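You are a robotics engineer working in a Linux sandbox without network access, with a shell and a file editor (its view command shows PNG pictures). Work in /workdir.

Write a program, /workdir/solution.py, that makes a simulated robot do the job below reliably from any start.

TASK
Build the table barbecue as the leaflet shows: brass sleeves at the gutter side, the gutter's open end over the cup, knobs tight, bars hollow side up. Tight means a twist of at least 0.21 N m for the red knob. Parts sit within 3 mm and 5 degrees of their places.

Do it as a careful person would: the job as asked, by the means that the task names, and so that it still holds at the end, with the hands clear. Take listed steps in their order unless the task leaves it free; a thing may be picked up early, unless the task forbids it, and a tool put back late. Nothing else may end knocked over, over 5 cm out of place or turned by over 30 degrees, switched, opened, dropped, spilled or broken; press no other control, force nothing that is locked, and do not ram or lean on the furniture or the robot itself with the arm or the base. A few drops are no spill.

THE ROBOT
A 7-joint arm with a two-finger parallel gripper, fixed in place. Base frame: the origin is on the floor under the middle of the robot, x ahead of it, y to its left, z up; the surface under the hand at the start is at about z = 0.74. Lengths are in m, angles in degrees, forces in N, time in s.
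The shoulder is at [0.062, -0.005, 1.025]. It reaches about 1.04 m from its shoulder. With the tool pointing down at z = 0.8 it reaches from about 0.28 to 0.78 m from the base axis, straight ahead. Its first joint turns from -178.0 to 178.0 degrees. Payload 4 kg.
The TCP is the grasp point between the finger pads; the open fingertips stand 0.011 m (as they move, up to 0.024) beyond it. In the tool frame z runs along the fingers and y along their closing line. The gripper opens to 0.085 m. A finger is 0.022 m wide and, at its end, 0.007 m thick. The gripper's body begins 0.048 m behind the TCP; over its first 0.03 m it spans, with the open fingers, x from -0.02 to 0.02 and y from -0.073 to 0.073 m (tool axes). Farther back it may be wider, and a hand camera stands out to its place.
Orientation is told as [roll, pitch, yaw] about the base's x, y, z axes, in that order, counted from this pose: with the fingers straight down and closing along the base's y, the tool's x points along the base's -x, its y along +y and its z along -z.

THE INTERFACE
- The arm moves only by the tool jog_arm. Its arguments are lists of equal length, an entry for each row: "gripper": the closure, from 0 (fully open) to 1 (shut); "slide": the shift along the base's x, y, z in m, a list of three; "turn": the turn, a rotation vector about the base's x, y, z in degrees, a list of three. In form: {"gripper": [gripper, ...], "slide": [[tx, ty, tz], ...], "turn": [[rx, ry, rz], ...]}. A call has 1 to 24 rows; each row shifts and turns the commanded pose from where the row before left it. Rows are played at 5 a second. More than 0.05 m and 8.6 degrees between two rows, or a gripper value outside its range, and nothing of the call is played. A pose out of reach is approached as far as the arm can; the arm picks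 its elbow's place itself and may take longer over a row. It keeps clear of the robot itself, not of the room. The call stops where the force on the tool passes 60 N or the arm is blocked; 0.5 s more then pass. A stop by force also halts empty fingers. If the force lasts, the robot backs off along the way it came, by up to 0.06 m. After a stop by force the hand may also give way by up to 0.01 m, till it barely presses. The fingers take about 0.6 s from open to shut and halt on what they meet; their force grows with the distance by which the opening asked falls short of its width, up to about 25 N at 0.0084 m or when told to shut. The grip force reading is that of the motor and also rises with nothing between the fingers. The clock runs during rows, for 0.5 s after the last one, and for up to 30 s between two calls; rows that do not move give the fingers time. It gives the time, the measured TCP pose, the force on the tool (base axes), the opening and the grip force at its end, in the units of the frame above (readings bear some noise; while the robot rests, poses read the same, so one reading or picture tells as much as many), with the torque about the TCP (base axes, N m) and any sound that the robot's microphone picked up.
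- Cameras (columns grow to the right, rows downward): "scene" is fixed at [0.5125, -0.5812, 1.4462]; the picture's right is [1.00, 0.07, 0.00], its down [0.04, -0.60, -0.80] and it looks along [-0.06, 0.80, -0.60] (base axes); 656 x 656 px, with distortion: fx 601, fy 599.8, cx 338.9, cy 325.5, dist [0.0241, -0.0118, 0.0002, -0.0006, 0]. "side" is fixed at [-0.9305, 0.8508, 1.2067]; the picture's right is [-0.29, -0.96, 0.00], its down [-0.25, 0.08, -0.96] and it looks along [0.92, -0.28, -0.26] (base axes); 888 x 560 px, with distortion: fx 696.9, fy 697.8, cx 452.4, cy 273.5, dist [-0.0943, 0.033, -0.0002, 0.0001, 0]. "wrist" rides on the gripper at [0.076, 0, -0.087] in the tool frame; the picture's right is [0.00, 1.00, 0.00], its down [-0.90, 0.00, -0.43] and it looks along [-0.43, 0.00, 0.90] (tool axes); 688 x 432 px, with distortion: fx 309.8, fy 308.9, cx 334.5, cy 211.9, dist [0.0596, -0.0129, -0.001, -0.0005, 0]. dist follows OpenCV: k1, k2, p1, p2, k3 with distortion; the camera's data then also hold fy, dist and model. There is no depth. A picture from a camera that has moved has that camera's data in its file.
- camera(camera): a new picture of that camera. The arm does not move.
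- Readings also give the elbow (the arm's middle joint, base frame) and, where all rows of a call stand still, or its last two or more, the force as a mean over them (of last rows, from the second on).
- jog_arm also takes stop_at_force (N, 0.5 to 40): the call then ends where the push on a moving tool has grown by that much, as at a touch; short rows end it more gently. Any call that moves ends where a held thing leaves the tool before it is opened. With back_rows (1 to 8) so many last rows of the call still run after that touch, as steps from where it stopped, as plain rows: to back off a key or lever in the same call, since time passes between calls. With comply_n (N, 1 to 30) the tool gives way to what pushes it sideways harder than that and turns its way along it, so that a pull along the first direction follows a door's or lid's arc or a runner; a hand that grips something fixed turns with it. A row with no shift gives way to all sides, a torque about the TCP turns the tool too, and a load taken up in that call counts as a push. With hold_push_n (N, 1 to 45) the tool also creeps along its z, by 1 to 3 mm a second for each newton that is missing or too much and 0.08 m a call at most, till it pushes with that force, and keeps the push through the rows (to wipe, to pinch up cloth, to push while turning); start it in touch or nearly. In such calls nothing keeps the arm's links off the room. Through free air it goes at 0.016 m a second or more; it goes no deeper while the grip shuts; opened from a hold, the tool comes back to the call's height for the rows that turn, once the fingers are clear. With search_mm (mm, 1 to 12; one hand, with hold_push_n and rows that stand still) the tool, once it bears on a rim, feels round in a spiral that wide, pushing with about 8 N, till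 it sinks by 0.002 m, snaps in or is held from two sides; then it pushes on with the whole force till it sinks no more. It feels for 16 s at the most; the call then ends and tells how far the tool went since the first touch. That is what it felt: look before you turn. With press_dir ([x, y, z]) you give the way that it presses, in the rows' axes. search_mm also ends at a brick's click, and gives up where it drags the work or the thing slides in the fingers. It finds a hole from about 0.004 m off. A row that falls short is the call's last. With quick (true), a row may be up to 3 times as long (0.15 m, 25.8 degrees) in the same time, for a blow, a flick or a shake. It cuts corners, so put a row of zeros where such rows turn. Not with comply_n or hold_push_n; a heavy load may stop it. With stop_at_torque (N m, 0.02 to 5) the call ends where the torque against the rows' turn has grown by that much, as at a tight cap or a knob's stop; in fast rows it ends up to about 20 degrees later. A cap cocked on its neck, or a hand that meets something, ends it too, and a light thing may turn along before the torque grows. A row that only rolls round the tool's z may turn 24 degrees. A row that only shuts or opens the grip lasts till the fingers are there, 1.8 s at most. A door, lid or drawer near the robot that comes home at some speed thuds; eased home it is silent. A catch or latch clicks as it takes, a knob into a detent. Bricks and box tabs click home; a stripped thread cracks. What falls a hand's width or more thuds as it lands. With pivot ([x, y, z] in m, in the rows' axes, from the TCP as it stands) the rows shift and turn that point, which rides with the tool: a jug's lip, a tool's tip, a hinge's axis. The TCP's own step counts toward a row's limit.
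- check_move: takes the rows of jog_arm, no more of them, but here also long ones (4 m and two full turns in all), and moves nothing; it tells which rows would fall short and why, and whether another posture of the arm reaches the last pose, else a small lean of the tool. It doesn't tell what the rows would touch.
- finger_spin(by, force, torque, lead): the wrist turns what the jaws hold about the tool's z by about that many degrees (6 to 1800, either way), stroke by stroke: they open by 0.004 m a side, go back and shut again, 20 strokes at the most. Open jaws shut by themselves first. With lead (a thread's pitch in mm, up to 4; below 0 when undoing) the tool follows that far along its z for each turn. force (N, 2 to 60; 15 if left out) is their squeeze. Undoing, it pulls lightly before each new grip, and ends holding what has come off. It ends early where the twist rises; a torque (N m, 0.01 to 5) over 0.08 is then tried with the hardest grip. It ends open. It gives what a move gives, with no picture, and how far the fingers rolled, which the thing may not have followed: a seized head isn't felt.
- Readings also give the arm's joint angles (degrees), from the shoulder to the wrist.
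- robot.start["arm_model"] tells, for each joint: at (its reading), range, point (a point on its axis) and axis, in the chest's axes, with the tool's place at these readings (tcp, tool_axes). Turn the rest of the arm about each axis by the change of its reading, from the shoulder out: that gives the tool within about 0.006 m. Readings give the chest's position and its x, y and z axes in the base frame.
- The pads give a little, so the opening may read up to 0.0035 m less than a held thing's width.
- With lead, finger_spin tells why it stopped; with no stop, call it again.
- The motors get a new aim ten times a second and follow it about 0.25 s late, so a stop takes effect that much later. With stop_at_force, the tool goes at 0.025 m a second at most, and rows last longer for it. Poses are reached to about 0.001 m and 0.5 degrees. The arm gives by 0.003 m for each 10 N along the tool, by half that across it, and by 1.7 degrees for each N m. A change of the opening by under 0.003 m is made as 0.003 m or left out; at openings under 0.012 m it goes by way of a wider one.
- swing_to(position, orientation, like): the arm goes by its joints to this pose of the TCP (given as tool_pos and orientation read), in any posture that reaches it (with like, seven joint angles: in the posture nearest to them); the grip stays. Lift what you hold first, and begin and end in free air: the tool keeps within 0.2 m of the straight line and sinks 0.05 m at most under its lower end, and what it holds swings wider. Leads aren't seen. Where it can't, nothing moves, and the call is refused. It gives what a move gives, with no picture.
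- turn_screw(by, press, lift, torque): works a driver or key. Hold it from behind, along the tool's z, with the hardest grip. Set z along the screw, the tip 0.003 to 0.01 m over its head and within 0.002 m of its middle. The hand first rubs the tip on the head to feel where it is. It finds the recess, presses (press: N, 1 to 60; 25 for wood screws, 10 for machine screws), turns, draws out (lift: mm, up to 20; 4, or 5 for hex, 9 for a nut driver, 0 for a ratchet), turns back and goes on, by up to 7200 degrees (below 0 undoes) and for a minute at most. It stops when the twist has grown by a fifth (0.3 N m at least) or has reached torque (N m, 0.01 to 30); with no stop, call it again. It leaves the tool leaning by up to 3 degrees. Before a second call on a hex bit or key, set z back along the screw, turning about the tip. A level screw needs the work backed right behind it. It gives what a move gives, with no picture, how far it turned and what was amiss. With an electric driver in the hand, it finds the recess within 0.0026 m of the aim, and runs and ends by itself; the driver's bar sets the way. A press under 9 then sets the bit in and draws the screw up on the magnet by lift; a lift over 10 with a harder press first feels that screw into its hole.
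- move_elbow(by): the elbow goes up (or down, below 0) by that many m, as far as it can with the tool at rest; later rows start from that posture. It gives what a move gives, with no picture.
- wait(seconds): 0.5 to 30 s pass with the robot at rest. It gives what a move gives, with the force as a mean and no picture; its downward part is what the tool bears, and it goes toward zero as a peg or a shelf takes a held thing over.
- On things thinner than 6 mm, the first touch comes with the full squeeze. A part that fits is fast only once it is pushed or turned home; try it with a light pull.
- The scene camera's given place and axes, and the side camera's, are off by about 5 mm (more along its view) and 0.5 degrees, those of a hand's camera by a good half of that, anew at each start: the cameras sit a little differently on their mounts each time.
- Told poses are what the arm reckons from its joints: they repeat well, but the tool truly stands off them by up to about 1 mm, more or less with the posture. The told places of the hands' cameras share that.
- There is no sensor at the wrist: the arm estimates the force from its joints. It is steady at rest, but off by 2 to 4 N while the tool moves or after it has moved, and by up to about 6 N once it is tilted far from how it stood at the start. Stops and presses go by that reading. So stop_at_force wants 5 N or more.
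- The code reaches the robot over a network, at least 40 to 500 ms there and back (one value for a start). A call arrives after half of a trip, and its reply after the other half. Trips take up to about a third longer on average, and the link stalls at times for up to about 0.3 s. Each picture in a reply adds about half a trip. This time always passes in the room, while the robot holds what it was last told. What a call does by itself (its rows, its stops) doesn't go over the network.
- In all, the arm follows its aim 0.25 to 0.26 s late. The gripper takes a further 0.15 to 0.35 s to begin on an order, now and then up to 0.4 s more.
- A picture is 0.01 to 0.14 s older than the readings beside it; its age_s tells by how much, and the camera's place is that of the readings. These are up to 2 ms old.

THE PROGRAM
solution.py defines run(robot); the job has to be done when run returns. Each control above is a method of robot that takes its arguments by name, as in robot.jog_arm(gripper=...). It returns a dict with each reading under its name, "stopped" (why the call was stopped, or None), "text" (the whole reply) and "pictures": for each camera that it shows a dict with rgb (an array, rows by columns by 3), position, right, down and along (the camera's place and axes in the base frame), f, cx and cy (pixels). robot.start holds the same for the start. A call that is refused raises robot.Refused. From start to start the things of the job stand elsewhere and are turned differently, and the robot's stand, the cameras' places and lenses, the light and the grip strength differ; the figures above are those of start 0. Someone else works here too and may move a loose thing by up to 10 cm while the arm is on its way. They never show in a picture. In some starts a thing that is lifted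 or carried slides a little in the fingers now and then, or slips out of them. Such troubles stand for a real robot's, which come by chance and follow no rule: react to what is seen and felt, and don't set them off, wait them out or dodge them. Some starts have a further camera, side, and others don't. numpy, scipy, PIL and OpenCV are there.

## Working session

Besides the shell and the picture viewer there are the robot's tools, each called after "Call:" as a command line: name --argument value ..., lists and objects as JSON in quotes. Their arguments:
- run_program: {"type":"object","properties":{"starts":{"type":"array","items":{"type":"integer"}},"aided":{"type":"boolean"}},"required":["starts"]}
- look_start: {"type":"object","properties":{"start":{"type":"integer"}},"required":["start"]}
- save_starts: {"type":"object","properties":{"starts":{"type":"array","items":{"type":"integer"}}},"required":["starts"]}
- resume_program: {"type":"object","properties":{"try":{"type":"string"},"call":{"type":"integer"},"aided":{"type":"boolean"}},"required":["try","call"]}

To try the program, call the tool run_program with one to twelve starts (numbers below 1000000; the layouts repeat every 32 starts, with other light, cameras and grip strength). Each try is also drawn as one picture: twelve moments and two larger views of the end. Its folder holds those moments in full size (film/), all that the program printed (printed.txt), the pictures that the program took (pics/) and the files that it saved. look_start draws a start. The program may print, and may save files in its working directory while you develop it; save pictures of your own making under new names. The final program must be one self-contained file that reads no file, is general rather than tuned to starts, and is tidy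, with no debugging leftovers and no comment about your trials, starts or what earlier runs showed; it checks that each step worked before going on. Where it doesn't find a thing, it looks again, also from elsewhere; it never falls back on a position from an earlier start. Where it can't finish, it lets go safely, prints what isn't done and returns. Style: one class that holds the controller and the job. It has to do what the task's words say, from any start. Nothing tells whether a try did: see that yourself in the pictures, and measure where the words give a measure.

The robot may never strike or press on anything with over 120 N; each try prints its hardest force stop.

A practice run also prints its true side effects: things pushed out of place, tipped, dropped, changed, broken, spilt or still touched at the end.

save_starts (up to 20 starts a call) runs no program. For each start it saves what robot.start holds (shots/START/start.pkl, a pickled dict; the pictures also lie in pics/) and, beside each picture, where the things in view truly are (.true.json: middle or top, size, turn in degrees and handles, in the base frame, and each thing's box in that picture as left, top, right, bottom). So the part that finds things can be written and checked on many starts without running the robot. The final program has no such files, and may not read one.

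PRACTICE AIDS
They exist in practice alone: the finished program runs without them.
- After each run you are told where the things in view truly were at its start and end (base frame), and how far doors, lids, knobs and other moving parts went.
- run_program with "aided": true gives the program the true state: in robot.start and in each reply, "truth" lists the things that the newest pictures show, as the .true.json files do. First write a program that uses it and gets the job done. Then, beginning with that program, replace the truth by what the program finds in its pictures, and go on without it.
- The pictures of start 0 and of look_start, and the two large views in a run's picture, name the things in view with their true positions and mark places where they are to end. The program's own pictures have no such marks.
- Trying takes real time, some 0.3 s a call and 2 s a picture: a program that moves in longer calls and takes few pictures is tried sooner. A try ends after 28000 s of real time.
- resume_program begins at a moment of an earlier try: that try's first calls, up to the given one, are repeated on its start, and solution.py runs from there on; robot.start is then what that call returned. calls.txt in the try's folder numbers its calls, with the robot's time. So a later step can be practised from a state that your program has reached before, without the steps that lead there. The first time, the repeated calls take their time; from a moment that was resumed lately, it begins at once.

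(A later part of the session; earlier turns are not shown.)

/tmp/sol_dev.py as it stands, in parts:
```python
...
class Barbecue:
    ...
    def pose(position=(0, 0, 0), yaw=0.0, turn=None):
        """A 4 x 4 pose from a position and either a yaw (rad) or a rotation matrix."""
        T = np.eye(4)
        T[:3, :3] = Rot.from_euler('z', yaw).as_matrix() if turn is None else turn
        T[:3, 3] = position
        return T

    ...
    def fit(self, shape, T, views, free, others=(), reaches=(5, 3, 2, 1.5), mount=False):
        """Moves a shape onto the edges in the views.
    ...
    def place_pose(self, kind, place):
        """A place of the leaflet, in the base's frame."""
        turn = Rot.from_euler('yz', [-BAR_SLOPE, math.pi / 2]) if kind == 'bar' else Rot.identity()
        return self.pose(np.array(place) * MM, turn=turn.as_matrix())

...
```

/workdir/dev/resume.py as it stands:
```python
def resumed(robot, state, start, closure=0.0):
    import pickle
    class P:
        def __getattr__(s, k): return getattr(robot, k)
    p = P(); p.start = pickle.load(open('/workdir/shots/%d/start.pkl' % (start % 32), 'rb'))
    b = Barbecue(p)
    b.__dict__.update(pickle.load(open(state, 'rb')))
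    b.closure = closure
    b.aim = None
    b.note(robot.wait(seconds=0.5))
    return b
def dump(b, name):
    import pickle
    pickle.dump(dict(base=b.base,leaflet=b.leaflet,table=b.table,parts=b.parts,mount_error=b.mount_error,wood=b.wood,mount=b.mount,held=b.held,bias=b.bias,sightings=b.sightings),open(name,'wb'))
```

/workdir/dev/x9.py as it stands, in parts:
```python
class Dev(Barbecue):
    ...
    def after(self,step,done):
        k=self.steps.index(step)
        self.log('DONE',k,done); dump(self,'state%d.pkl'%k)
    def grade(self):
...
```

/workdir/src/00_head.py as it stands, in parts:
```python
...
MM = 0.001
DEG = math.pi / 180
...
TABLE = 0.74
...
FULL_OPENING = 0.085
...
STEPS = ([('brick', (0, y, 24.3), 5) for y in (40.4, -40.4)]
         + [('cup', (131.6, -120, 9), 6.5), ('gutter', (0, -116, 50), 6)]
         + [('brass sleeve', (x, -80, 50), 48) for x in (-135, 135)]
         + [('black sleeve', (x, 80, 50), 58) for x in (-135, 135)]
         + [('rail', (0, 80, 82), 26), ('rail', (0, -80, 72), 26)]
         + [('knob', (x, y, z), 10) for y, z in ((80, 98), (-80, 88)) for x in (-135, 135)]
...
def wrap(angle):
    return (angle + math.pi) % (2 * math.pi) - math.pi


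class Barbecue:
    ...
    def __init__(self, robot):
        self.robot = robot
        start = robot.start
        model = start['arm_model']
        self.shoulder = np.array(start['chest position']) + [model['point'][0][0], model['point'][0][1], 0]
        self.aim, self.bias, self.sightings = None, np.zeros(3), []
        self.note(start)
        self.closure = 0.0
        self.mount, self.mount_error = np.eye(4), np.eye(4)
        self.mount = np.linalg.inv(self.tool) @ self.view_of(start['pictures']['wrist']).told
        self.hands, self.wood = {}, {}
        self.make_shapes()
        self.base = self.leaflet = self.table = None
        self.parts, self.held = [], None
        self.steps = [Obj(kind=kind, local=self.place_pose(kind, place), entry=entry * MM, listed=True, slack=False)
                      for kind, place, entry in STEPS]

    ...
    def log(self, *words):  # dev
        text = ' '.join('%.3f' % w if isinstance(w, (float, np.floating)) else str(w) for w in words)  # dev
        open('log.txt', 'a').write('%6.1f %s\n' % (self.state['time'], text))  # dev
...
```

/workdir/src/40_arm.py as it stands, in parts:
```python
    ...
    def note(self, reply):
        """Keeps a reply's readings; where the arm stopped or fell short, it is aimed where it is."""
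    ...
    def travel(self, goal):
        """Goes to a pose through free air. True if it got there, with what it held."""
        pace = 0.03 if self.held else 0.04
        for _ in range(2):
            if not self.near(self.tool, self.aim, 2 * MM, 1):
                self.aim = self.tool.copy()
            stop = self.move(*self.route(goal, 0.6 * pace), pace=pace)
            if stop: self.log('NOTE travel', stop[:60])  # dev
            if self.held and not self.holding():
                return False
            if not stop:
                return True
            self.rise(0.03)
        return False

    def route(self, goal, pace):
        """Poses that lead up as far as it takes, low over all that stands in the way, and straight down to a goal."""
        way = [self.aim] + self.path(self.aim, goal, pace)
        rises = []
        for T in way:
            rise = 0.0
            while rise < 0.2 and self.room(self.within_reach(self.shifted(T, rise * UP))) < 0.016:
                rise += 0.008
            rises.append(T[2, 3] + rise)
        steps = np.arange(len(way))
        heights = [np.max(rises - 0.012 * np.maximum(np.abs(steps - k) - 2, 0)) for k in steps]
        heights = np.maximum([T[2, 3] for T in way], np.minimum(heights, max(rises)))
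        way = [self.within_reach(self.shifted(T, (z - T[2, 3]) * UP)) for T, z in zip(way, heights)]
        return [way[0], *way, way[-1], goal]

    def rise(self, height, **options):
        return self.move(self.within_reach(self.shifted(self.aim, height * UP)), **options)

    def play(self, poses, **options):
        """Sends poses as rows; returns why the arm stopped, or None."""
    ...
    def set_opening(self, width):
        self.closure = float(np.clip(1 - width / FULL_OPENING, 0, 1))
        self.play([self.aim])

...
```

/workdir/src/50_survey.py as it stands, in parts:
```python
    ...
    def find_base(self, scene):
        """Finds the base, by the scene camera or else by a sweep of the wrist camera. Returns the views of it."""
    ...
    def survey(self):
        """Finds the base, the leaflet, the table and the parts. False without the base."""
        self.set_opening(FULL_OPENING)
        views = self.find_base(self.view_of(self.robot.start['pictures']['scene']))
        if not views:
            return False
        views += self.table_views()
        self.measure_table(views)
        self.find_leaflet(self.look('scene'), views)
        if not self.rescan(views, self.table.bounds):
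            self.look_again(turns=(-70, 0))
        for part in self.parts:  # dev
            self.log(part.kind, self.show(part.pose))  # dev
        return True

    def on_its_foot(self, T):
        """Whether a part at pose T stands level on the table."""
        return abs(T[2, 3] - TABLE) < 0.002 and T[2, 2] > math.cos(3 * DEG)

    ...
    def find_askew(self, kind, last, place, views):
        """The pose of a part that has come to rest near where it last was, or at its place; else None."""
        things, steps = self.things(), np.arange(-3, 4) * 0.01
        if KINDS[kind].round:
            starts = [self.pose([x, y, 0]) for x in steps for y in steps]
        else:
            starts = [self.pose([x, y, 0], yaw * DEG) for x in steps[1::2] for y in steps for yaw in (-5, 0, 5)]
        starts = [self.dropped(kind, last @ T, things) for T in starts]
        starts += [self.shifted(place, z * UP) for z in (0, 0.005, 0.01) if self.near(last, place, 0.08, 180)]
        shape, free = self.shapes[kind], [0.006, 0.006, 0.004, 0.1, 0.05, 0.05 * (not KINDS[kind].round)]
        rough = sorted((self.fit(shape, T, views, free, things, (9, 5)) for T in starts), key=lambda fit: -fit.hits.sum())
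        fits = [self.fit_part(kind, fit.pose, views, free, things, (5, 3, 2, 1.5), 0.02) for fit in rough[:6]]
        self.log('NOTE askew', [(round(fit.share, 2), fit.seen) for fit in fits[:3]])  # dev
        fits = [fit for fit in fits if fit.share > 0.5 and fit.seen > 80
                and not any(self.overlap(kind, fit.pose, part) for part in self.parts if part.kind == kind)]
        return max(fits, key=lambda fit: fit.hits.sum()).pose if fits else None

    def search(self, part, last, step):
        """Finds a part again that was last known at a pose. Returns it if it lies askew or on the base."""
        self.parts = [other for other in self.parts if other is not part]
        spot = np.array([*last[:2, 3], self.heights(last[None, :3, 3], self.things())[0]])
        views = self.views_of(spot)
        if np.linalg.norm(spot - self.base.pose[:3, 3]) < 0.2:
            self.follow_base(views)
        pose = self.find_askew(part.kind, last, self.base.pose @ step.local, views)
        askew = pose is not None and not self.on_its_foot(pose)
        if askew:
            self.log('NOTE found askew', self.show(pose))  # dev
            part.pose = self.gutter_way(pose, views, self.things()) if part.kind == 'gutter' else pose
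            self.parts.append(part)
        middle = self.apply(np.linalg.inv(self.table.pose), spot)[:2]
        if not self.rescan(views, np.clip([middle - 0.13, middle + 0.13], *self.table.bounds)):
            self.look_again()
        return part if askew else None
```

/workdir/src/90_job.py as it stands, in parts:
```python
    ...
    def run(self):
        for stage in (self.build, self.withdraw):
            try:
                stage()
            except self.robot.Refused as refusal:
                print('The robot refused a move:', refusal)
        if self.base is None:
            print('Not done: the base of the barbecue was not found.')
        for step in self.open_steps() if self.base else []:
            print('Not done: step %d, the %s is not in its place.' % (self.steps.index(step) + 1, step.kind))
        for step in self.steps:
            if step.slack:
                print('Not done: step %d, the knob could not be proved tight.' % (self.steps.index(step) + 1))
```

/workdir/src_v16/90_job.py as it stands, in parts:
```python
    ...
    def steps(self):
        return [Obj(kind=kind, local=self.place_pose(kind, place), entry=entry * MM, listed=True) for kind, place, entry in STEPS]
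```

```bash
cd /workdir && python - <<'E'
def sub(f,a,b):
    s=open(f).read(); assert s.count(a)==1,(f,a,s.count(a))
    open(f,'w').write(s.replace(a,b))
F='src/40_arm.py'
sub(F,'''            self.rise(0.03)
        return False
''','''            self.rise(0.03)
            self.straighten()
        return False

    def straighten(self):
        """Brings a twisted arm into its plain posture, with the elbow up; it does so high over the table."""
        joints = self.state['joint angles']
        if joints[1] > 0 and abs(joints[2]) < 50:
            return
        self.rise(max(TABLE + 0.33 - self.tool[2, 3], 0.0))
        bearing, wrist = self.bearing(self.tool[:3, 3]), float(np.clip(joints[6], -120, 120))
        position = [*(self.shoulder[:2] + 0.4 * np.array([math.cos(bearing), math.sin(bearing)])), TABLE + 0.33]
        yaw = wrap(bearing - math.pi + wrist * DEG) / DEG
        try:
            self.note(self.robot.swing_to(position=position, orientation=[0, 0, yaw],
                                          like=[bearing / DEG, 20, 0, 85, 0, 75, wrist]))
        except self.robot.Refused:
            self.log('NOTE swing refused')  # dev
            return
        self.aim = self.tool.copy()
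        self.log('NOTE straightened', np.round(joints), np.round(self.state['joint angles']), self.state['stopped'])  # dev
''')
sub(F,'''            if stop: self.log('NOTE travel', stop[:60])  # dev''','''            if stop: self.log('NOTE travel', stop[:60], np.round(self.state['joint angles']))  # dev''')
F='src/50_survey.py'
sub(F,'''        self.set_opening(FULL_OPENING)
        views = self.find_base(''','''        self.set_opening(FULL_OPENING)
        self.straighten()
        views = self.find_base(''')
sub(F,'''        askew = pose is not None and not self.on_its_foot(pose)
''','''        askew = pose is not None and pose[2, 3] > TABLE + 0.003
''')
F='src/00_head.py'
sub(F,'''        self.steps = [Obj(kind=kind, local=self.place_pose(kind, place), entry=entry * MM, listed=True, slack=False)
                      for kind, place, entry in STEPS]''','''        self.steps = [Obj(number=number, kind=kind, local=self.place_pose(kind, place), entry=entry * MM,
                          listed=True, slack=False) for number, (kind, place, entry) in enumerate(STEPS, 1)]''')
F='src/90_job.py'
sub(F,'''(self.steps.index(step) + 1, step.kind))''','''(step.number, step.kind))''')
sub(F,'''% (self.steps.index(step) + 1))''','''% step.number)''')
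sub('dev/x9.py','k=self.steps.index(step)','k=step.number-1')
sub('dev/x9.py',"self.log('DONE',k,done)","self.log('DONE',k,done,np.round(self.state['joint angles']))")
sub('src/50_survey.py',"[(round(fit.share, 2), fit.seen) for fit in fits[:3]]","['%.2f/%d' % (fit.share, fit.seen) for fit in fits[:3]]")
E
grep -n "\.index(\|\.remove(\| in self.parts\b.*==\| in loose" src/*.py | cut -c1-160; python dev/mk.py dev/x9.py
```

```text
src/50_survey.py:150:                and not any(self.overlap(kind, fit.pose, part) for part in self.parts if part.kind == kind)]
src/60_plan.py:136:        loose = [part for part in self.parts if part.kind == step.kind and part.place is None]
src/60_plan.py:137:        for parts in ([part for part in loose if not self.on_its_foot(part.pose)], loose):
```

Call:
run_program --starts '[7,22,17]' --aided true

```text
start 7: the program ran to its end; ended at 1976 s after 1053 calls; force stops 0; side effects: none; picture: runs/018_start7/film.png
truly, at the start (base frame, m): firebrick middle [0.624, 0.203, 0.751], turned 44.0 degrees; firebrick middle [0.672, 0.142, 0.751], turned 46.0 degrees; fat cup middle [0.729, 0.337, 0.757], turned 48.0 degrees; fat gutter middle [0.447, 0.346, 0.75], turned -48.0 degrees; notched rail middle [0.751, 0.126, 0.748], turned 44.0 degrees; short brass sleeve middle [0.306, 0.397, 0.751], turned -17.0 degrees; short brass sleeve middle [0.318, 0.314, 0.751], turned 66.0 degrees; notched rail middle [0.889, 0.102, 0.748], turned 24.0 degrees; long black sleeve middle [0.347, 0.353, 0.756], turned 141.0 degrees; long black sleeve middle [0.504, 0.195, 0.756], turned -61.0 degrees; grill bar middle [0.29, 0.532, 0.751], turned -47.0 degrees; grill bar middle [0.264, 0.568, 0.751], turned -46.0 degrees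; grill bar middle [0.235, 0.606, 0.751], turned -45.0 degrees; grill bar middle [0.193, 0.639, 0.751], turned -46.0 degrees; grill bar middle [0.14, 0.663, 0.751], turned -42.0 degrees; grill bar middle [0.091, 0.747, 0.751], turned 153.0 degrees
truly, at the end (base frame, m): firebrick middle [0.536, 0.466, 0.775], turned -45.0 degrees; firebrick middle [0.592, 0.523, 0.775], turned -45.0 degrees; fat cup middle [0.574, 0.317, 0.766], turned 30.0 degrees; fat gutter middle [0.485, 0.412, 0.8], turned -45.0 degrees; notched rail middle [0.622, 0.552, 0.83], turned -45.0 degrees; short brass sleeve middle [0.412, 0.533, 0.801], turned -16.0 degrees; short brass sleeve middle [0.604, 0.343, 0.801], turned 52.0 degrees; notched rail middle [0.508, 0.438, 0.82], turned -45.0 degrees; long black sleeve middle [0.526, 0.647, 0.806], turned 126.0 degrees; long black sleeve middle [0.718, 0.457, 0.806], turned -69.0 degrees; grill bar middle [0.636, 0.425, 0.831], turned -45.0 degrees; grill bar middle [0.606, 0.452, 0.83], turned -45.0 degrees; grill bar middle [0.578, 0.481, 0.83], turned -45.0 degrees; grill bar middle [0.522, 0.537, 0.83], turned -45.0 degrees; grill bar middle [0.55, 0.509, 0.83], turned -45.0 degrees; grill bar middle [0.494, 0.565, 0.83], turned 135.0 degrees

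start 22: the program ran to its end; ended at 2462 s after 1153 calls; force stops 0; side effects: none; picture: runs/018_start22/film.png
truly, at the start (base frame, m): firebrick middle [0.612, 0.131, 0.751], turned 44.0 degrees; firebrick middle [0.684, 0.074, 0.751], turned 48.0 degrees; fat cup middle [0.892, 0.232, 0.757], turned 78.0 degrees; fat gutter middle [0.373, 0.318, 0.75], turned -42.0 degrees; notched rail middle [0.757, 0.053, 0.748], turned 44.0 degrees; short brass sleeve middle [0.25, 0.34, 0.751], turned -60.0 degrees; short brass sleeve middle [0.316, 0.263, 0.751], turned -40.0 degrees; notched rail middle [0.865, 0.052, 0.748], turned 36.0 degrees; long black sleeve middle [0.492, 0.193, 0.756], turned -29.0 degrees; long black sleeve middle [0.465, 0.162, 0.756], turned -125.0 degrees; grill bar middle [0.299, 0.462, 0.751], turned -44.0 degrees; grill bar middle [0.254, 0.493, 0.751], turned -44.0 degrees; grill bar middle [0.228, 0.532, 0.751], turned -44.0 degrees; grill bar middle [0.191, 0.571, 0.751], turned -43.0 degrees; grill bar middle [0.165, 0.609, 0.751], turned -44.0 degrees; grill bar middle [0.126, 0.642, 0.751], turned -44.0 degrees
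truly, at the end (base frame, m): firebrick middle [0.595, 0.453, 0.775], turned -45.0 degrees; firebrick middle [0.537, 0.395, 0.775], turned -45.0 degrees; fat cup middle [0.574, 0.246, 0.766], turned 108.0 degrees; fat gutter middle [0.485, 0.342, 0.8], turned -45.0 degrees; notched rail middle [0.622, 0.481, 0.83], turned -45.0 degrees; short brass sleeve middle [0.414, 0.464, 0.801], turned -54.0 degrees; short brass sleeve middle [0.604, 0.271, 0.801], turned -85.0 degrees; notched rail middle [0.509, 0.368, 0.82], turned -45.0 degrees; long black sleeve middle [0.527, 0.576, 0.806], turned -15.0 degrees; long black sleeve middle [0.717, 0.385, 0.806], turned -110.0 degrees; grill bar middle [0.494, 0.494, 0.83], turned -45.0 degrees; grill bar middle [0.551, 0.438, 0.83], turned -45.0 degrees; grill bar middle [0.579, 0.41, 0.83], turned -45.0 degrees; grill bar middle [0.608, 0.382, 0.83], turned -45.0 degrees; grill bar middle [0.636, 0.354, 0.83], turned -45.0 degrees; grill bar middle [0.523, 0.467, 0.83], turned -45.0 degrees

start 17: the program ran to its end; ended at 2062 s after 1119 calls; force stops 0; side effects: none; picture: runs/018_start17/film.png
truly, at the start (base frame, m): firebrick middle [0.654, 0.11, 0.751], turned 51.0 degrees; firebrick middle [0.701, 0.028, 0.751], turned 48.0 degrees; fat cup middle [0.818, 0.149, 0.757], turned 147.0 degrees; fat gutter middle [0.436, 0.28, 0.75], turned -40.0 degrees; notched rail middle [0.788, 0.016, 0.748], turned 43.0 degrees; short brass sleeve middle [0.297, 0.324, 0.751], turned -35.0 degrees; short brass sleeve middle [0.376, 0.234, 0.751], turned -12.0 degrees; notched rail middle [0.864, -0.06, 0.748], turned 72.0 degrees; long black sleeve middle [0.586, 0.154, 0.756], turned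 -66.0 degrees; long black sleeve middle [0.539, 0.108, 0.756], turned -60.0 degrees; grill bar middle [0.323, 0.414, 0.751], turned -43.0 degrees; grill bar middle [0.293, 0.462, 0.751], turned -43.0 degrees; grill bar middle [0.264, 0.497, 0.751], turned -44.0 degrees; grill bar middle [0.228, 0.532, 0.751], turned -46.0 degrees; grill bar middle [0.175, 0.565, 0.751], turned -45.0 degrees; grill bar middle [0.125, 0.655, 0.751], turned -57.0 degrees
truly, at the end (base frame, m): firebrick middle [0.628, 0.417, 0.775], turned -46.0 degrees; firebrick middle [0.572, 0.362, 0.775], turned -46.0 degrees; fat cup middle [0.603, 0.211, 0.766], turned 180.0 degrees; fat gutter middle [0.516, 0.31, 0.8], turned -46.0 degrees; notched rail middle [0.657, 0.444, 0.83], turned -46.0 degrees; short brass sleeve middle [0.636, 0.236, 0.801], turned -127.0 degrees; short brass sleeve middle [0.448, 0.432, 0.801], turned 17.0 degrees; notched rail middle [0.542, 0.334, 0.82], turned -46.0 degrees; long black sleeve middle [0.563, 0.542, 0.806], turned -37.0 degrees; long black sleeve middle [0.75, 0.347, 0.806], turned -37.0 degrees; grill bar middle [0.528, 0.46, 0.83], turned -46.0 degrees; grill bar middle [0.641, 0.346, 0.83], turned -46.0 degrees; grill bar middle [0.669, 0.317, 0.83], turned -46.0 degrees; grill bar middle [0.557, 0.432, 0.83], turned -46.0 degrees; grill bar middle [0.585, 0.403, 0.83], turned -46.0 degrees; grill bar middle [0.613, 0.374, 0.83], turned -46.0 degrees
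```

```bash
cd /workdir; python dev/cond.py 018_start7 018_start22 018_start17 | cut -c1-330; python dev/grade.py 018_start7 018_start22 018_start17; grep -h 'straightened\|refused' runs/018*/log.txt
```

```text
== 018_start7

50 brick p10 r5: rc.67 rc.82 h.95 h.95 set-0.7 P.99(-0.6,-1.0,-0.9|0.2,0.3,-0.0) e26
110 brick p20 r0: rc.65 rc.00 FAILED 63.200 None held at None <truth [[221, -226, 11, 0]]> <askew ['0.55/669', '0.55/669', '0.55/669']> rescan {}
132 brick p20 r0: rc.86 rc.77 h.89 h.89 set-0.3 P.99(-0.1,0.0,-0.6|0.0,0.1,0.1) e24
177 cup p15 r0: rc.79 rc.85 rc.77 h.88(-1.1,-1.2,-15.1|3.08) h.90 set-0.2 P.75(0.4,1.0,0.6|-0.5,0.0,-0.0)
214 gutter p20 r0: rc.73 rc.83 h.76 h.73 set1.8 h.71 set1.7 P.77(-0.1,0.7,0.1|-0.2,-0.8,-0.2) e22
253 brass  p10 r0: rc.86 rc.88 rc.84 h.74 h.73 set1.6 P.85(-0.7,-0.0,0.2|-0.4,-0.0,0.0)
294 brass  p10 r0: rc.90 rc.87 rc.73 h.78 h.71 set0.3 P.80(-0.3,0.0,0.0|-0.7,0.0,0.0)
334 black  p25 r0: rc.90 rc.94 rc.81 h.82 h.80 set1.5 P.70(-0.1,-0.2,-0.0|-0.1,-0.1,-0.0)
373 black  p25 r0: rc.95 rc.93 rc.82 h.74 h.71 set1.4 P.76(-0.1,0.5,-0.0|-0.1,-0.0,-0.0)
420 rail p10 r14: rc.86 rc.83 h.88 h.92 set1.0 P.79(-0.2,0.5,-0.1|-0.1,-0.1,-0.1) e47
460 rail p30 r0: rc.90 rc.85 h.89 h.88 set-0.3 P.87(-0.9,-0.3,0.8|-0.1,0.3,0.2) e52
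506 knob p30 r0: rc.81 rc.86 rc.80 h.80 h.70 set1.9 h.74 felt set0.1 first7.8 P.89(0.0,-0.3,-0.4|0.2,0.1,0.0) k1.2/25.1 t0.42 k1.3/24.5 tight True P.90(0.4,-0.5,-0.1|0.2,0.1,0.0)
842 knob p30 r0: rc.79 rc.86 rc.75 h.70 h.67 set0.6 first7.8 P.84(-1.0,-0.4,0.1|-0.3,0.1,-0.0) k1.1/22.6 t0. k-0.0/22.0 tight True P.82(0.2,0.4,0.2|-0.1,-0.0,0.0)
1157 knob p10 r0: rc.78 rc.77 rc.62 h.45 h.44 set0.4 first7.3 P.71(-0.3,-1.0,-0.1|0.1,-0.1,-0.0) k0.8/21.7 t0.41 k1.0/21.1 tight True P.64(0.9,-0.0,-0.2|-0.2,0.2,0.0)
1407 knob p10 r0: rc.72 rc.70 rc.58 h.58 h.59 set0.1 first7.4 B(-0.8,0.9,-2.1|-0.01) P.68(-0.4,-1.4,0.1|0.0,-0.1,-0.0) k1.1/27.8 t0.04 k1.3/26.7 tight True P.71(1.1,-0.5,0.3|0.3,0.0,0.0)
1665 bar p20 r0: rc.95 rc.88 h.89 h.91 set0.5 P.93(-0.3,0.4,0.7|-0.5,0.3,-0.2) e8
1709 bar p20 r0: rc.96 rc.96 h.89 h.90 set0.8 P.93(0.1,0.5,0.0|-0.2,-0.1,-0.2) e15
1747 bar p20 r0: rc.91 rc.94 h.90 h.91 set0.2 P.93(0.2,0.7,0.2|-0.0,-0.0,-0.2) e16
1789 bar p20 r0: rc.95 rc.93 lifted stopped in row 4: the held thing left the tool; the commanded p FAILED 12.400 stopped in row 4: the held thing left the tool <truth []> <askew ['0.84/2732', '0.84/2732', '0.84/2732']> rescan {}
1821 bar p20 r0: rc.96 rc.95 h.89 h.92 set0.1 P.94(-0.2,0.5,0.1|0.0,-0.0,-0.1) e13
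1874 bar p20 r0: rc.95 rc.96 h.90 h.92 set0.3 P.94(-0.5,0.6,0.3|0.3,-0.0,-0.1) e16
1911 bar p20 r0: rc.93 rc.97 h.90 h.91 set1.3 P.93(1.2,0.7,-0.1|0.3,-0.3,-0.1) e13 <follow 0.584 [-0.6 -0.4 0.0 | -0.00 -0.00 0.15]> P.84(0.2,0.6,-0.6|-0.3,0.1,-0.1) e35 P.85(0.6,0.5,-0.8|-0.1,0.1,-0.1) e47 P.84(1.5,1.1,0.0|-0.8,-0.2,0.1) e19 P.91(0.6,0.6,-0.6|0.3,0.1,-0.1) e52 P.47(-0.8,-0.1,-0.1|-0.0,-0.0,-0.0) P.81(-0.2,0.4,-
== 018_start22

98 brick p20 r0: rc.73 rc.79 h.95 h.92 set0.5 P.00(0.3,0.5,-1.5|0.3,0.3,0.1) e25
169 brick p20 r0: rc.69 rc.83 h.90 h.95 set-1.3 P.00(0.1,0.1,-1.6|0.3,-0.5,-0.3) e25
213 cup p35 r0: rc.93 rc.94 rc.86 h.95 h.95 set1.4 P.70(-0.5,-0.7,0.1|0.1,-0.0,0.0)
266 gutter p20 r0: rc.84 rc.82 h.83 B(1.1,0.1,-1.7|0.01) h.78 B(1.3,0.4,-2.0|-0.01) set3.0 h.80 set2.8 P.86(-0.2,0.1,-0.2|-0.2,-0.8,0.2) e19
312 brass  p10 r0: rc.79 rc.85 rc.79 h.76 h.72 set-0.4 P.83(-0.2,0.4,0.0|-0.5,-0.1,-0.0)
361 brass  p10 r0: rc.82 rc.85 rc.79 h.77 h.77 set1.0 P.86(0.5,0.2,0.0|-0.5,0.1,0.0)
410 black  p15 r0: rc.95 rc.96 rc.76 h.68 h.65 set1.3 P.72(-0.2,0.2,0.1|-0.1,0.2,0.0)
458 black  p20 r0: rc.96 rc.95 rc.83 h.80 h.81 set0.8 P.86(-1.2,0.1,0.1|-0.1,-0.1,-0.0)
510 rail p10 r6: rc.91 rc.85 h.85 h.84 set-0.3 P.73(-0.0,0.7,-0.0|0.5,0.1,-0.1) e50
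560 rail p25 r0: rc.83 rc.84 h.88 h.88 set-0.5 P.84(-0.3,-0.6,-0.1|-0.1,0.4,0.1) e53
611 knob p20 r0: rc.77 rc.71 rc.62 h.67 h.63 set1.3 first6.9 P.82(0.5,-0.3,-0.1|-0.1,0.1,0.0) k1.8/19.2 t-0.21 k0.8/18.0 t-0.32 k1.1/5.0 t0.04 k1.3/4.4 t0.38 k1.2/3.9 tight True P.85(-0.3,-0.4,-0.0|0.3,-0.0,-0.0)
1011 knob p25 r0: rc.87 rc.80 rc.62 h.73 B(0.2,0.5,-2.0|0.03) h.80 set1.5 first8.5 P.82(-0.4,1.8,0.1|-0.3,-0.0,0.0) k2.1/28.7 t-0.17 k3.1/27.0 k2.6/25.0 t-0.07 k2.9/23.9 tight True P.81(0.4,0.6,0.1|-0.2,-0.0,0.0)
1451 knob p10 r0: rc.84 rc.75 rc.73 h.51 h.55 set-0.3 first6.7 P.74(-0.3,-0.1,0.0|0.2,0.0,0.0) k1.1/0.1 t0.22 k1.1/27.8 t0.26 k1.2/6.4 t0.16 k1.1/5.8 tight True P.63(0.7,0.5,0.1|0.3,-0.0,-0.0)
1787 knob p10 r0: rc.72 rc.81 rc.65 h.66 h.66 set0.2 first6.6 P.69(-0.7,-0.0,-0.0|-0.0,0.0,-0.0) k1.3/20.8 t-0.22 k0.8/20.0 t0.12 k1.5/7.2 t-0.08 k1.4/5.8 tight True P.69(0.2,-0.9,0.3|0.5,0.3,0.0)
2124 bar p20 r0: rc.98 rc.96 h.89 h.91 set1.4 P.96(-0.1,0.2,0.0|0.3,0.2,-0.2) e16
2169 bar p20 r0: rc.94 rc.94 h.90 h.89 set1.4 P.95(1.3,0.1,-0.3|0.2,0.2,-0.2) e12
2218 bar p20 r0: rc.96 rc.95 h.88 h.89 set0.6 P.96(0.1,0.2,0.2|-0.0,0.2,-0.2) e17
2263 bar p20 r0: rc.97 rc.96 h.89 h.92 set0.9 P.94(0.2,0.2,0.5|0.1,-0.4,-0.2) e13
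2313 bar p20 r0: rc.97 rc.90 h.89 h.91 set0.7 P.94(1.7,0.2,-0.4|0.3,0.4,-0.2) e11 <follow 0.656 [0.1 -0.1 0.0 | -0.00 0.00 -0.02]> P.88(1.3,0.2,0.3|0.1,0.0,-0.2) e37
2377 bar p20 r0: rc.97 rc.94 h.90 h.90 set1.1 P.94(1.1,0.4,-0.2|0.3,0.2,-0.2) e16 <follow 0.615 [0.1 -0.4 0.0 | -0.00 -0.00 -0.01]> P.87(0.9,0.6,0.4|0.7,-0.2,-0.1) e24 P.81(0.6,0.6,0.4|0.7,-0.1,-0.2) e37 P.93(0.8,0.3,0.2|0.4,-0.1,-0.2) e49 P.87(-0.1,0.2,0.3|-0.3,0.1,-0.2) e43 P.81(-0.1,-0.1,0.5|-0.4,0.1,-0.2) e39 P.92(1.5,0.1,0.
== 018_start17

47 brick p20 r0: rc.73 rc.79 h.94 h.91 set0.1 P.99(0.0,0.1,-1.2|0.2,0.9,0.4) e25
107 brick p20 r0: rc.77 rc.70 h.92 h.94 set-1.1 P.98(-0.2,0.2,-0.4|0.2,-1.1,0.1) e25
146 cup p15 r0: rc.90 rc.85 rc.85 h.84 h.86 set-0.0 P.87(0.1,1.3,-0.1|-0.2,0.0,-0.0)
183 gutter p20 r0: rc.84 rc.05 FAILED 33.900 None held at None <truth [[-49, -142, 10, 0]]> <follow 0.793 [-0.8 0.1 -0.0 | -0.00 0.00 0.03]> <askew ['0.41/1601', '0.36/1548', '0.34/1511']> rescan {}
204 gutter p10 r0: rc.81 rc.81 h.79 h.79 set1.8 h.80 set1.6 P.84(-0.7,0.7,1.3|-1.2,-0.2,0.0) e7 <follow 0.724 [-1.3 1.6 -0.0 | -0.00 0.00 -0.45]> P.78(2.5,-0.4,-1.6|-2.2,0.2,0.3) e55 <misfit 1.003> <truth []>
270 gutter p20 r0: rc.81 rc.69 h.79(0.2,-0.7,3.7|-0.27) h.73 set2.8 h.76 set2.8 P.82(0.7,-0.2,1.8|-0.9,-0.3,-0.3) e12 <follow 0.700 [0.2 -0.1 -0.0 | -0.00 0.00 0.01]> P.87(0.3,0.3,-1.9|0.4,0.1,-0.1) e46
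321 brass  p10 r0: rc.90 rc.87 rc.77 h.79 h.81 set-0.6 P.90(-0.3,0.2,0.2|-0.4,-0.1,-0.0)
363 brass  p10 r0: rc.85 rc.89 rc.76 h.77 B(1.2,-0.6,1.6|-0.03) h.72 B(1.0,-0.3,2.2|0.01) set-1.7 P.82(0.0,0.6,0.0|-0.3,0.0,0.0)
402 black  p15 r0: rc.93 rc.93 rc.73 h.71 h.67 set1.2 P.73(-0.3,-0.5,0.0|0.1,0.1,0.0)
443 black  p20 r0: rc.92 rc.91 rc.84 h.77 h.81 set0.9 P.76(-0.4,0.3,0.1|0.2,0.1,0.0)
485 rail p15 r6: rc.90 rc.85 h.89 h.90 set0.9 P.72(-0.1,-0.2,-0.0|1.1,0.1,-0.1) e52
526 rail p10 r0: rc.85 rc.81 down-2.5 h.38(-0.3,1.1,1.7|-0.28) h.47 set2.5
568 rail p10 r0: rc.88 rc.87 h.86 h.85 set0.6 P.89(0.5,-0.0,0.8|-0.0,0.1,0.0) e70
605 knob p20 r0: rc.91 rc.68 rc.64 h.68 h.67 set1.4 first7.5 P.78(0.6,-0.7,-0.2|-0.1,0.1,-0.0) k0.4/9.6 t0.39 k0.3/9.1 tight True P.75(-0.3,-0.6,0.2|0.0,0.0,0.0)
890 knob p25 r0: rc.89 rc.73 rc.57 h.65 B(0.8,-1.0,-2.2|0.01) h.75 B(0.8,-1.0,-2.2|0.04) set1.1 first7.2 P.83(-0.9,-0.3,0.1|0.0,-0.0,0.0) k-1.4/28.4 t0.02 k-0.0/28.5 tight True P.77(-0.3,0.6,0.1|-0.3,-0.0,0.0)
1196 knob p10 r0: rc.87 rc.76 rc.65 h.46 h.51 set0.2 first6.9 P.71(-0.2,-0.9,-0.0|0.5,0.1,0.0) k0.5/1.2 t-0.15 k0.1/0.9 t-0.08 k0.0/27.9 tight True P.67(0.9,0.4,-0.2|-0.1,0.1,-0.0)
1473 knob p25 r0: rc.90 rc.78 rc.84 h.79 h.83 set3.3 h.78 felt set2.3 h.81 B(0.4,0.1,-2.1|-0.07) h.77 set5.9 h.82 felt set2.0 first10.5 P.80(-0.9,-4.0,-0.2|0.7,0.3,0.0) <follow 0.672 [0.1 -3.5 0.0 | -0.00 0.00 -0.66]> P.69(-0.1,-0.0,0.7|0.4,0.1,0.0) k0.7/6.6 t0.45 k0.2/6.5 tight True P.75(0.4,0.2,0.0|0.3,0.2,0.0)
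1787 bar p20 r0: rc.97 rc.96 h.88 h.90 set2.3 h.90 set2.3 P.96(0.7,-0.2,-0.1|-0.2,0.1,-0.0) e15
1824 bar p20 r0: rc.94 rc.92 h.90 h.90 set0.9 P.94(1.5,-0.1,-0.4|0.2,0.3,-0.0) e14
1865 bar p20 r0: rc.94 rc.93 h.88 h.90 set0.6 P.92(0.6,0.2,0.9|0.0,-0.5,-0.1) e9
1906 bar p20 r0: rc.90 rc.94 h.90 h.91 set1.1 P.94(1.2,-0.1,0.3|-0.2,-0.1,-0.0) e14
1951 bar p20 r0: rc.95 rc.97 h.91 h.91 set0.8 P.94(0.1,0.0,-0.2|0.1,0.2,-0.0) e13
1995 bar p20 r0: rc.95 rc.96 h.88 h.90 set1.2 P.94(0.3,0.0,0.3|0.1,-0.2,-0.0) e17 <follow 0.568 [-0.1 0.7 0.0 | -0.00 -0.00 -0.11]> P.91(0.2,0.1,-0.9|0.6,-0.1,0.0) e44 P.86(-0.3,-0.0,-0.2|-0.1,-0.1,-0.0) e47 P.91(-0.2,0.0,-0.0|0.1,-0.2,-0.1) e41 P.83(-1.2,-0.3,0.1|-0.4,-0.3,-0.2) e39 P.86(0.7,0.1,-0.6|0.3,-0.0,-0.0) e39 P.89(1.3
018_start7 16 base off -0.8 0.8 bar(-0.6,-1.6,-0.3|4) brick(-0.6,-1.5,-0.3|0) gutter(1.7,0.7,0.0|0)
018_start22 16 base off -0.2 0.3 gutter(1.6,1.0,0.0|0)
018_start17 16 base off -0.7 -0.2 bar(-0.5,-2.4,-0.3|4) brick(0.7,1.9,-0.3|0)
   6.4 NOTE straightened [-33.  24. -76.  83.  24.  91. 139.] [ 13.  13.  -3.  88.   1.  80. 120.] None
   9.7 NOTE straightened [123. -43.  78.  85.  43. 102. 142.] [ -8.  12.  -3.  88.   1.  80. 120.] None
   8.9 NOTE straightened [122. -43.  78.  86.  43. 101. 142.] [ -8.  12.  -2.  88.   1.  80. 120.] None
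```

```bash
cd /workdir && ls && wc -l src/*.py && cat dev/mk.py dev/build.py dev/x9.py
```

```text
dev
pics
runs
shots
solution.py
src
src_v16
start0
v
   92 src/00_head.py
  132 src/10_shapes.py
   60 src/15_models.py
  167 src/20_camera.py
  157 src/30_find.py
  213 src/40_arm.py
  170 src/50_survey.py
  143 src/60_plan.py
  188 src/70_handle.py
   82 src/80_knobs.py
  108 src/90_job.py
 1512 total
import sys; sys.path.insert(0,'/workdir/dev')
import build
open('/workdir/solution.py','w').write(build.source(98)+'\n'+open('/workdir/dev/resume.py').read()+open(sys.argv[1]).read())
import glob,sys,os
def source(upto=99):
    return ''.join(open(f).read() for f in sorted(glob.glob('/workdir/src/*.py')) if int(os.path.basename(f)[:2])<=upto)
def module(upto=99):
    import types
    m=types.ModuleType('sol'); open('/tmp/sol_dev.py','w').write(source(upto)); exec(compile(source(upto),'/tmp/sol_dev.py','exec'),m.__dict__); return m

class Dev(Barbecue):
    NAMES={'firebrick':'brick','fat cup':'cup','fat gutter':'gutter','notched rail':'rail','short brass sleeve':'brass sleeve','long black sleeve':'black sleeve','grill bar':'bar'}
    def truths(self):
        d={}
        for cam in ('scene','wrist'):
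            for t in self.robot.camera(camera=cam).get('truth') or []:
                d[t['name'],tuple(t['centre'])]=t
        return list(d.values())
    def tell(self,kind):
        if 'truth' not in self.robot.start: return
        B=np.linalg.inv(self.base.pose)
        self.log('NOTE truth',[(self.apply(B,t['centre'])/MM).round().astype(int).tolist()+[t['tilt']] for t in self.truths() if self.NAMES.get(t['name'],'knob')==kind and not any(p.kind==kind and np.linalg.norm(p.pose[:2,3]-t['centre'][:2])<0.003 and not t['tilt']>6 for p in self.parts)])
    def after(self,step,done):
        k=step.number-1
        self.log('DONE',k,done,np.round(self.state['joint angles'])); dump(self,'state%d.pkl'%k)
    def grade(self):
        if 'truth' not in self.robot.start or self.base is None: return
        import json
        T=self.truths(); json.dump(dict(truth=T,base=self.base.pose.tolist()),open('end.json','w'))

def run(robot):
    b=Dev(robot)
    try: b.run()
    except Exception:
        import traceback; b.log('NOTE CRASH',traceback.format_exc()); print(traceback.format_exc()[-600:])
    b.grade()
```

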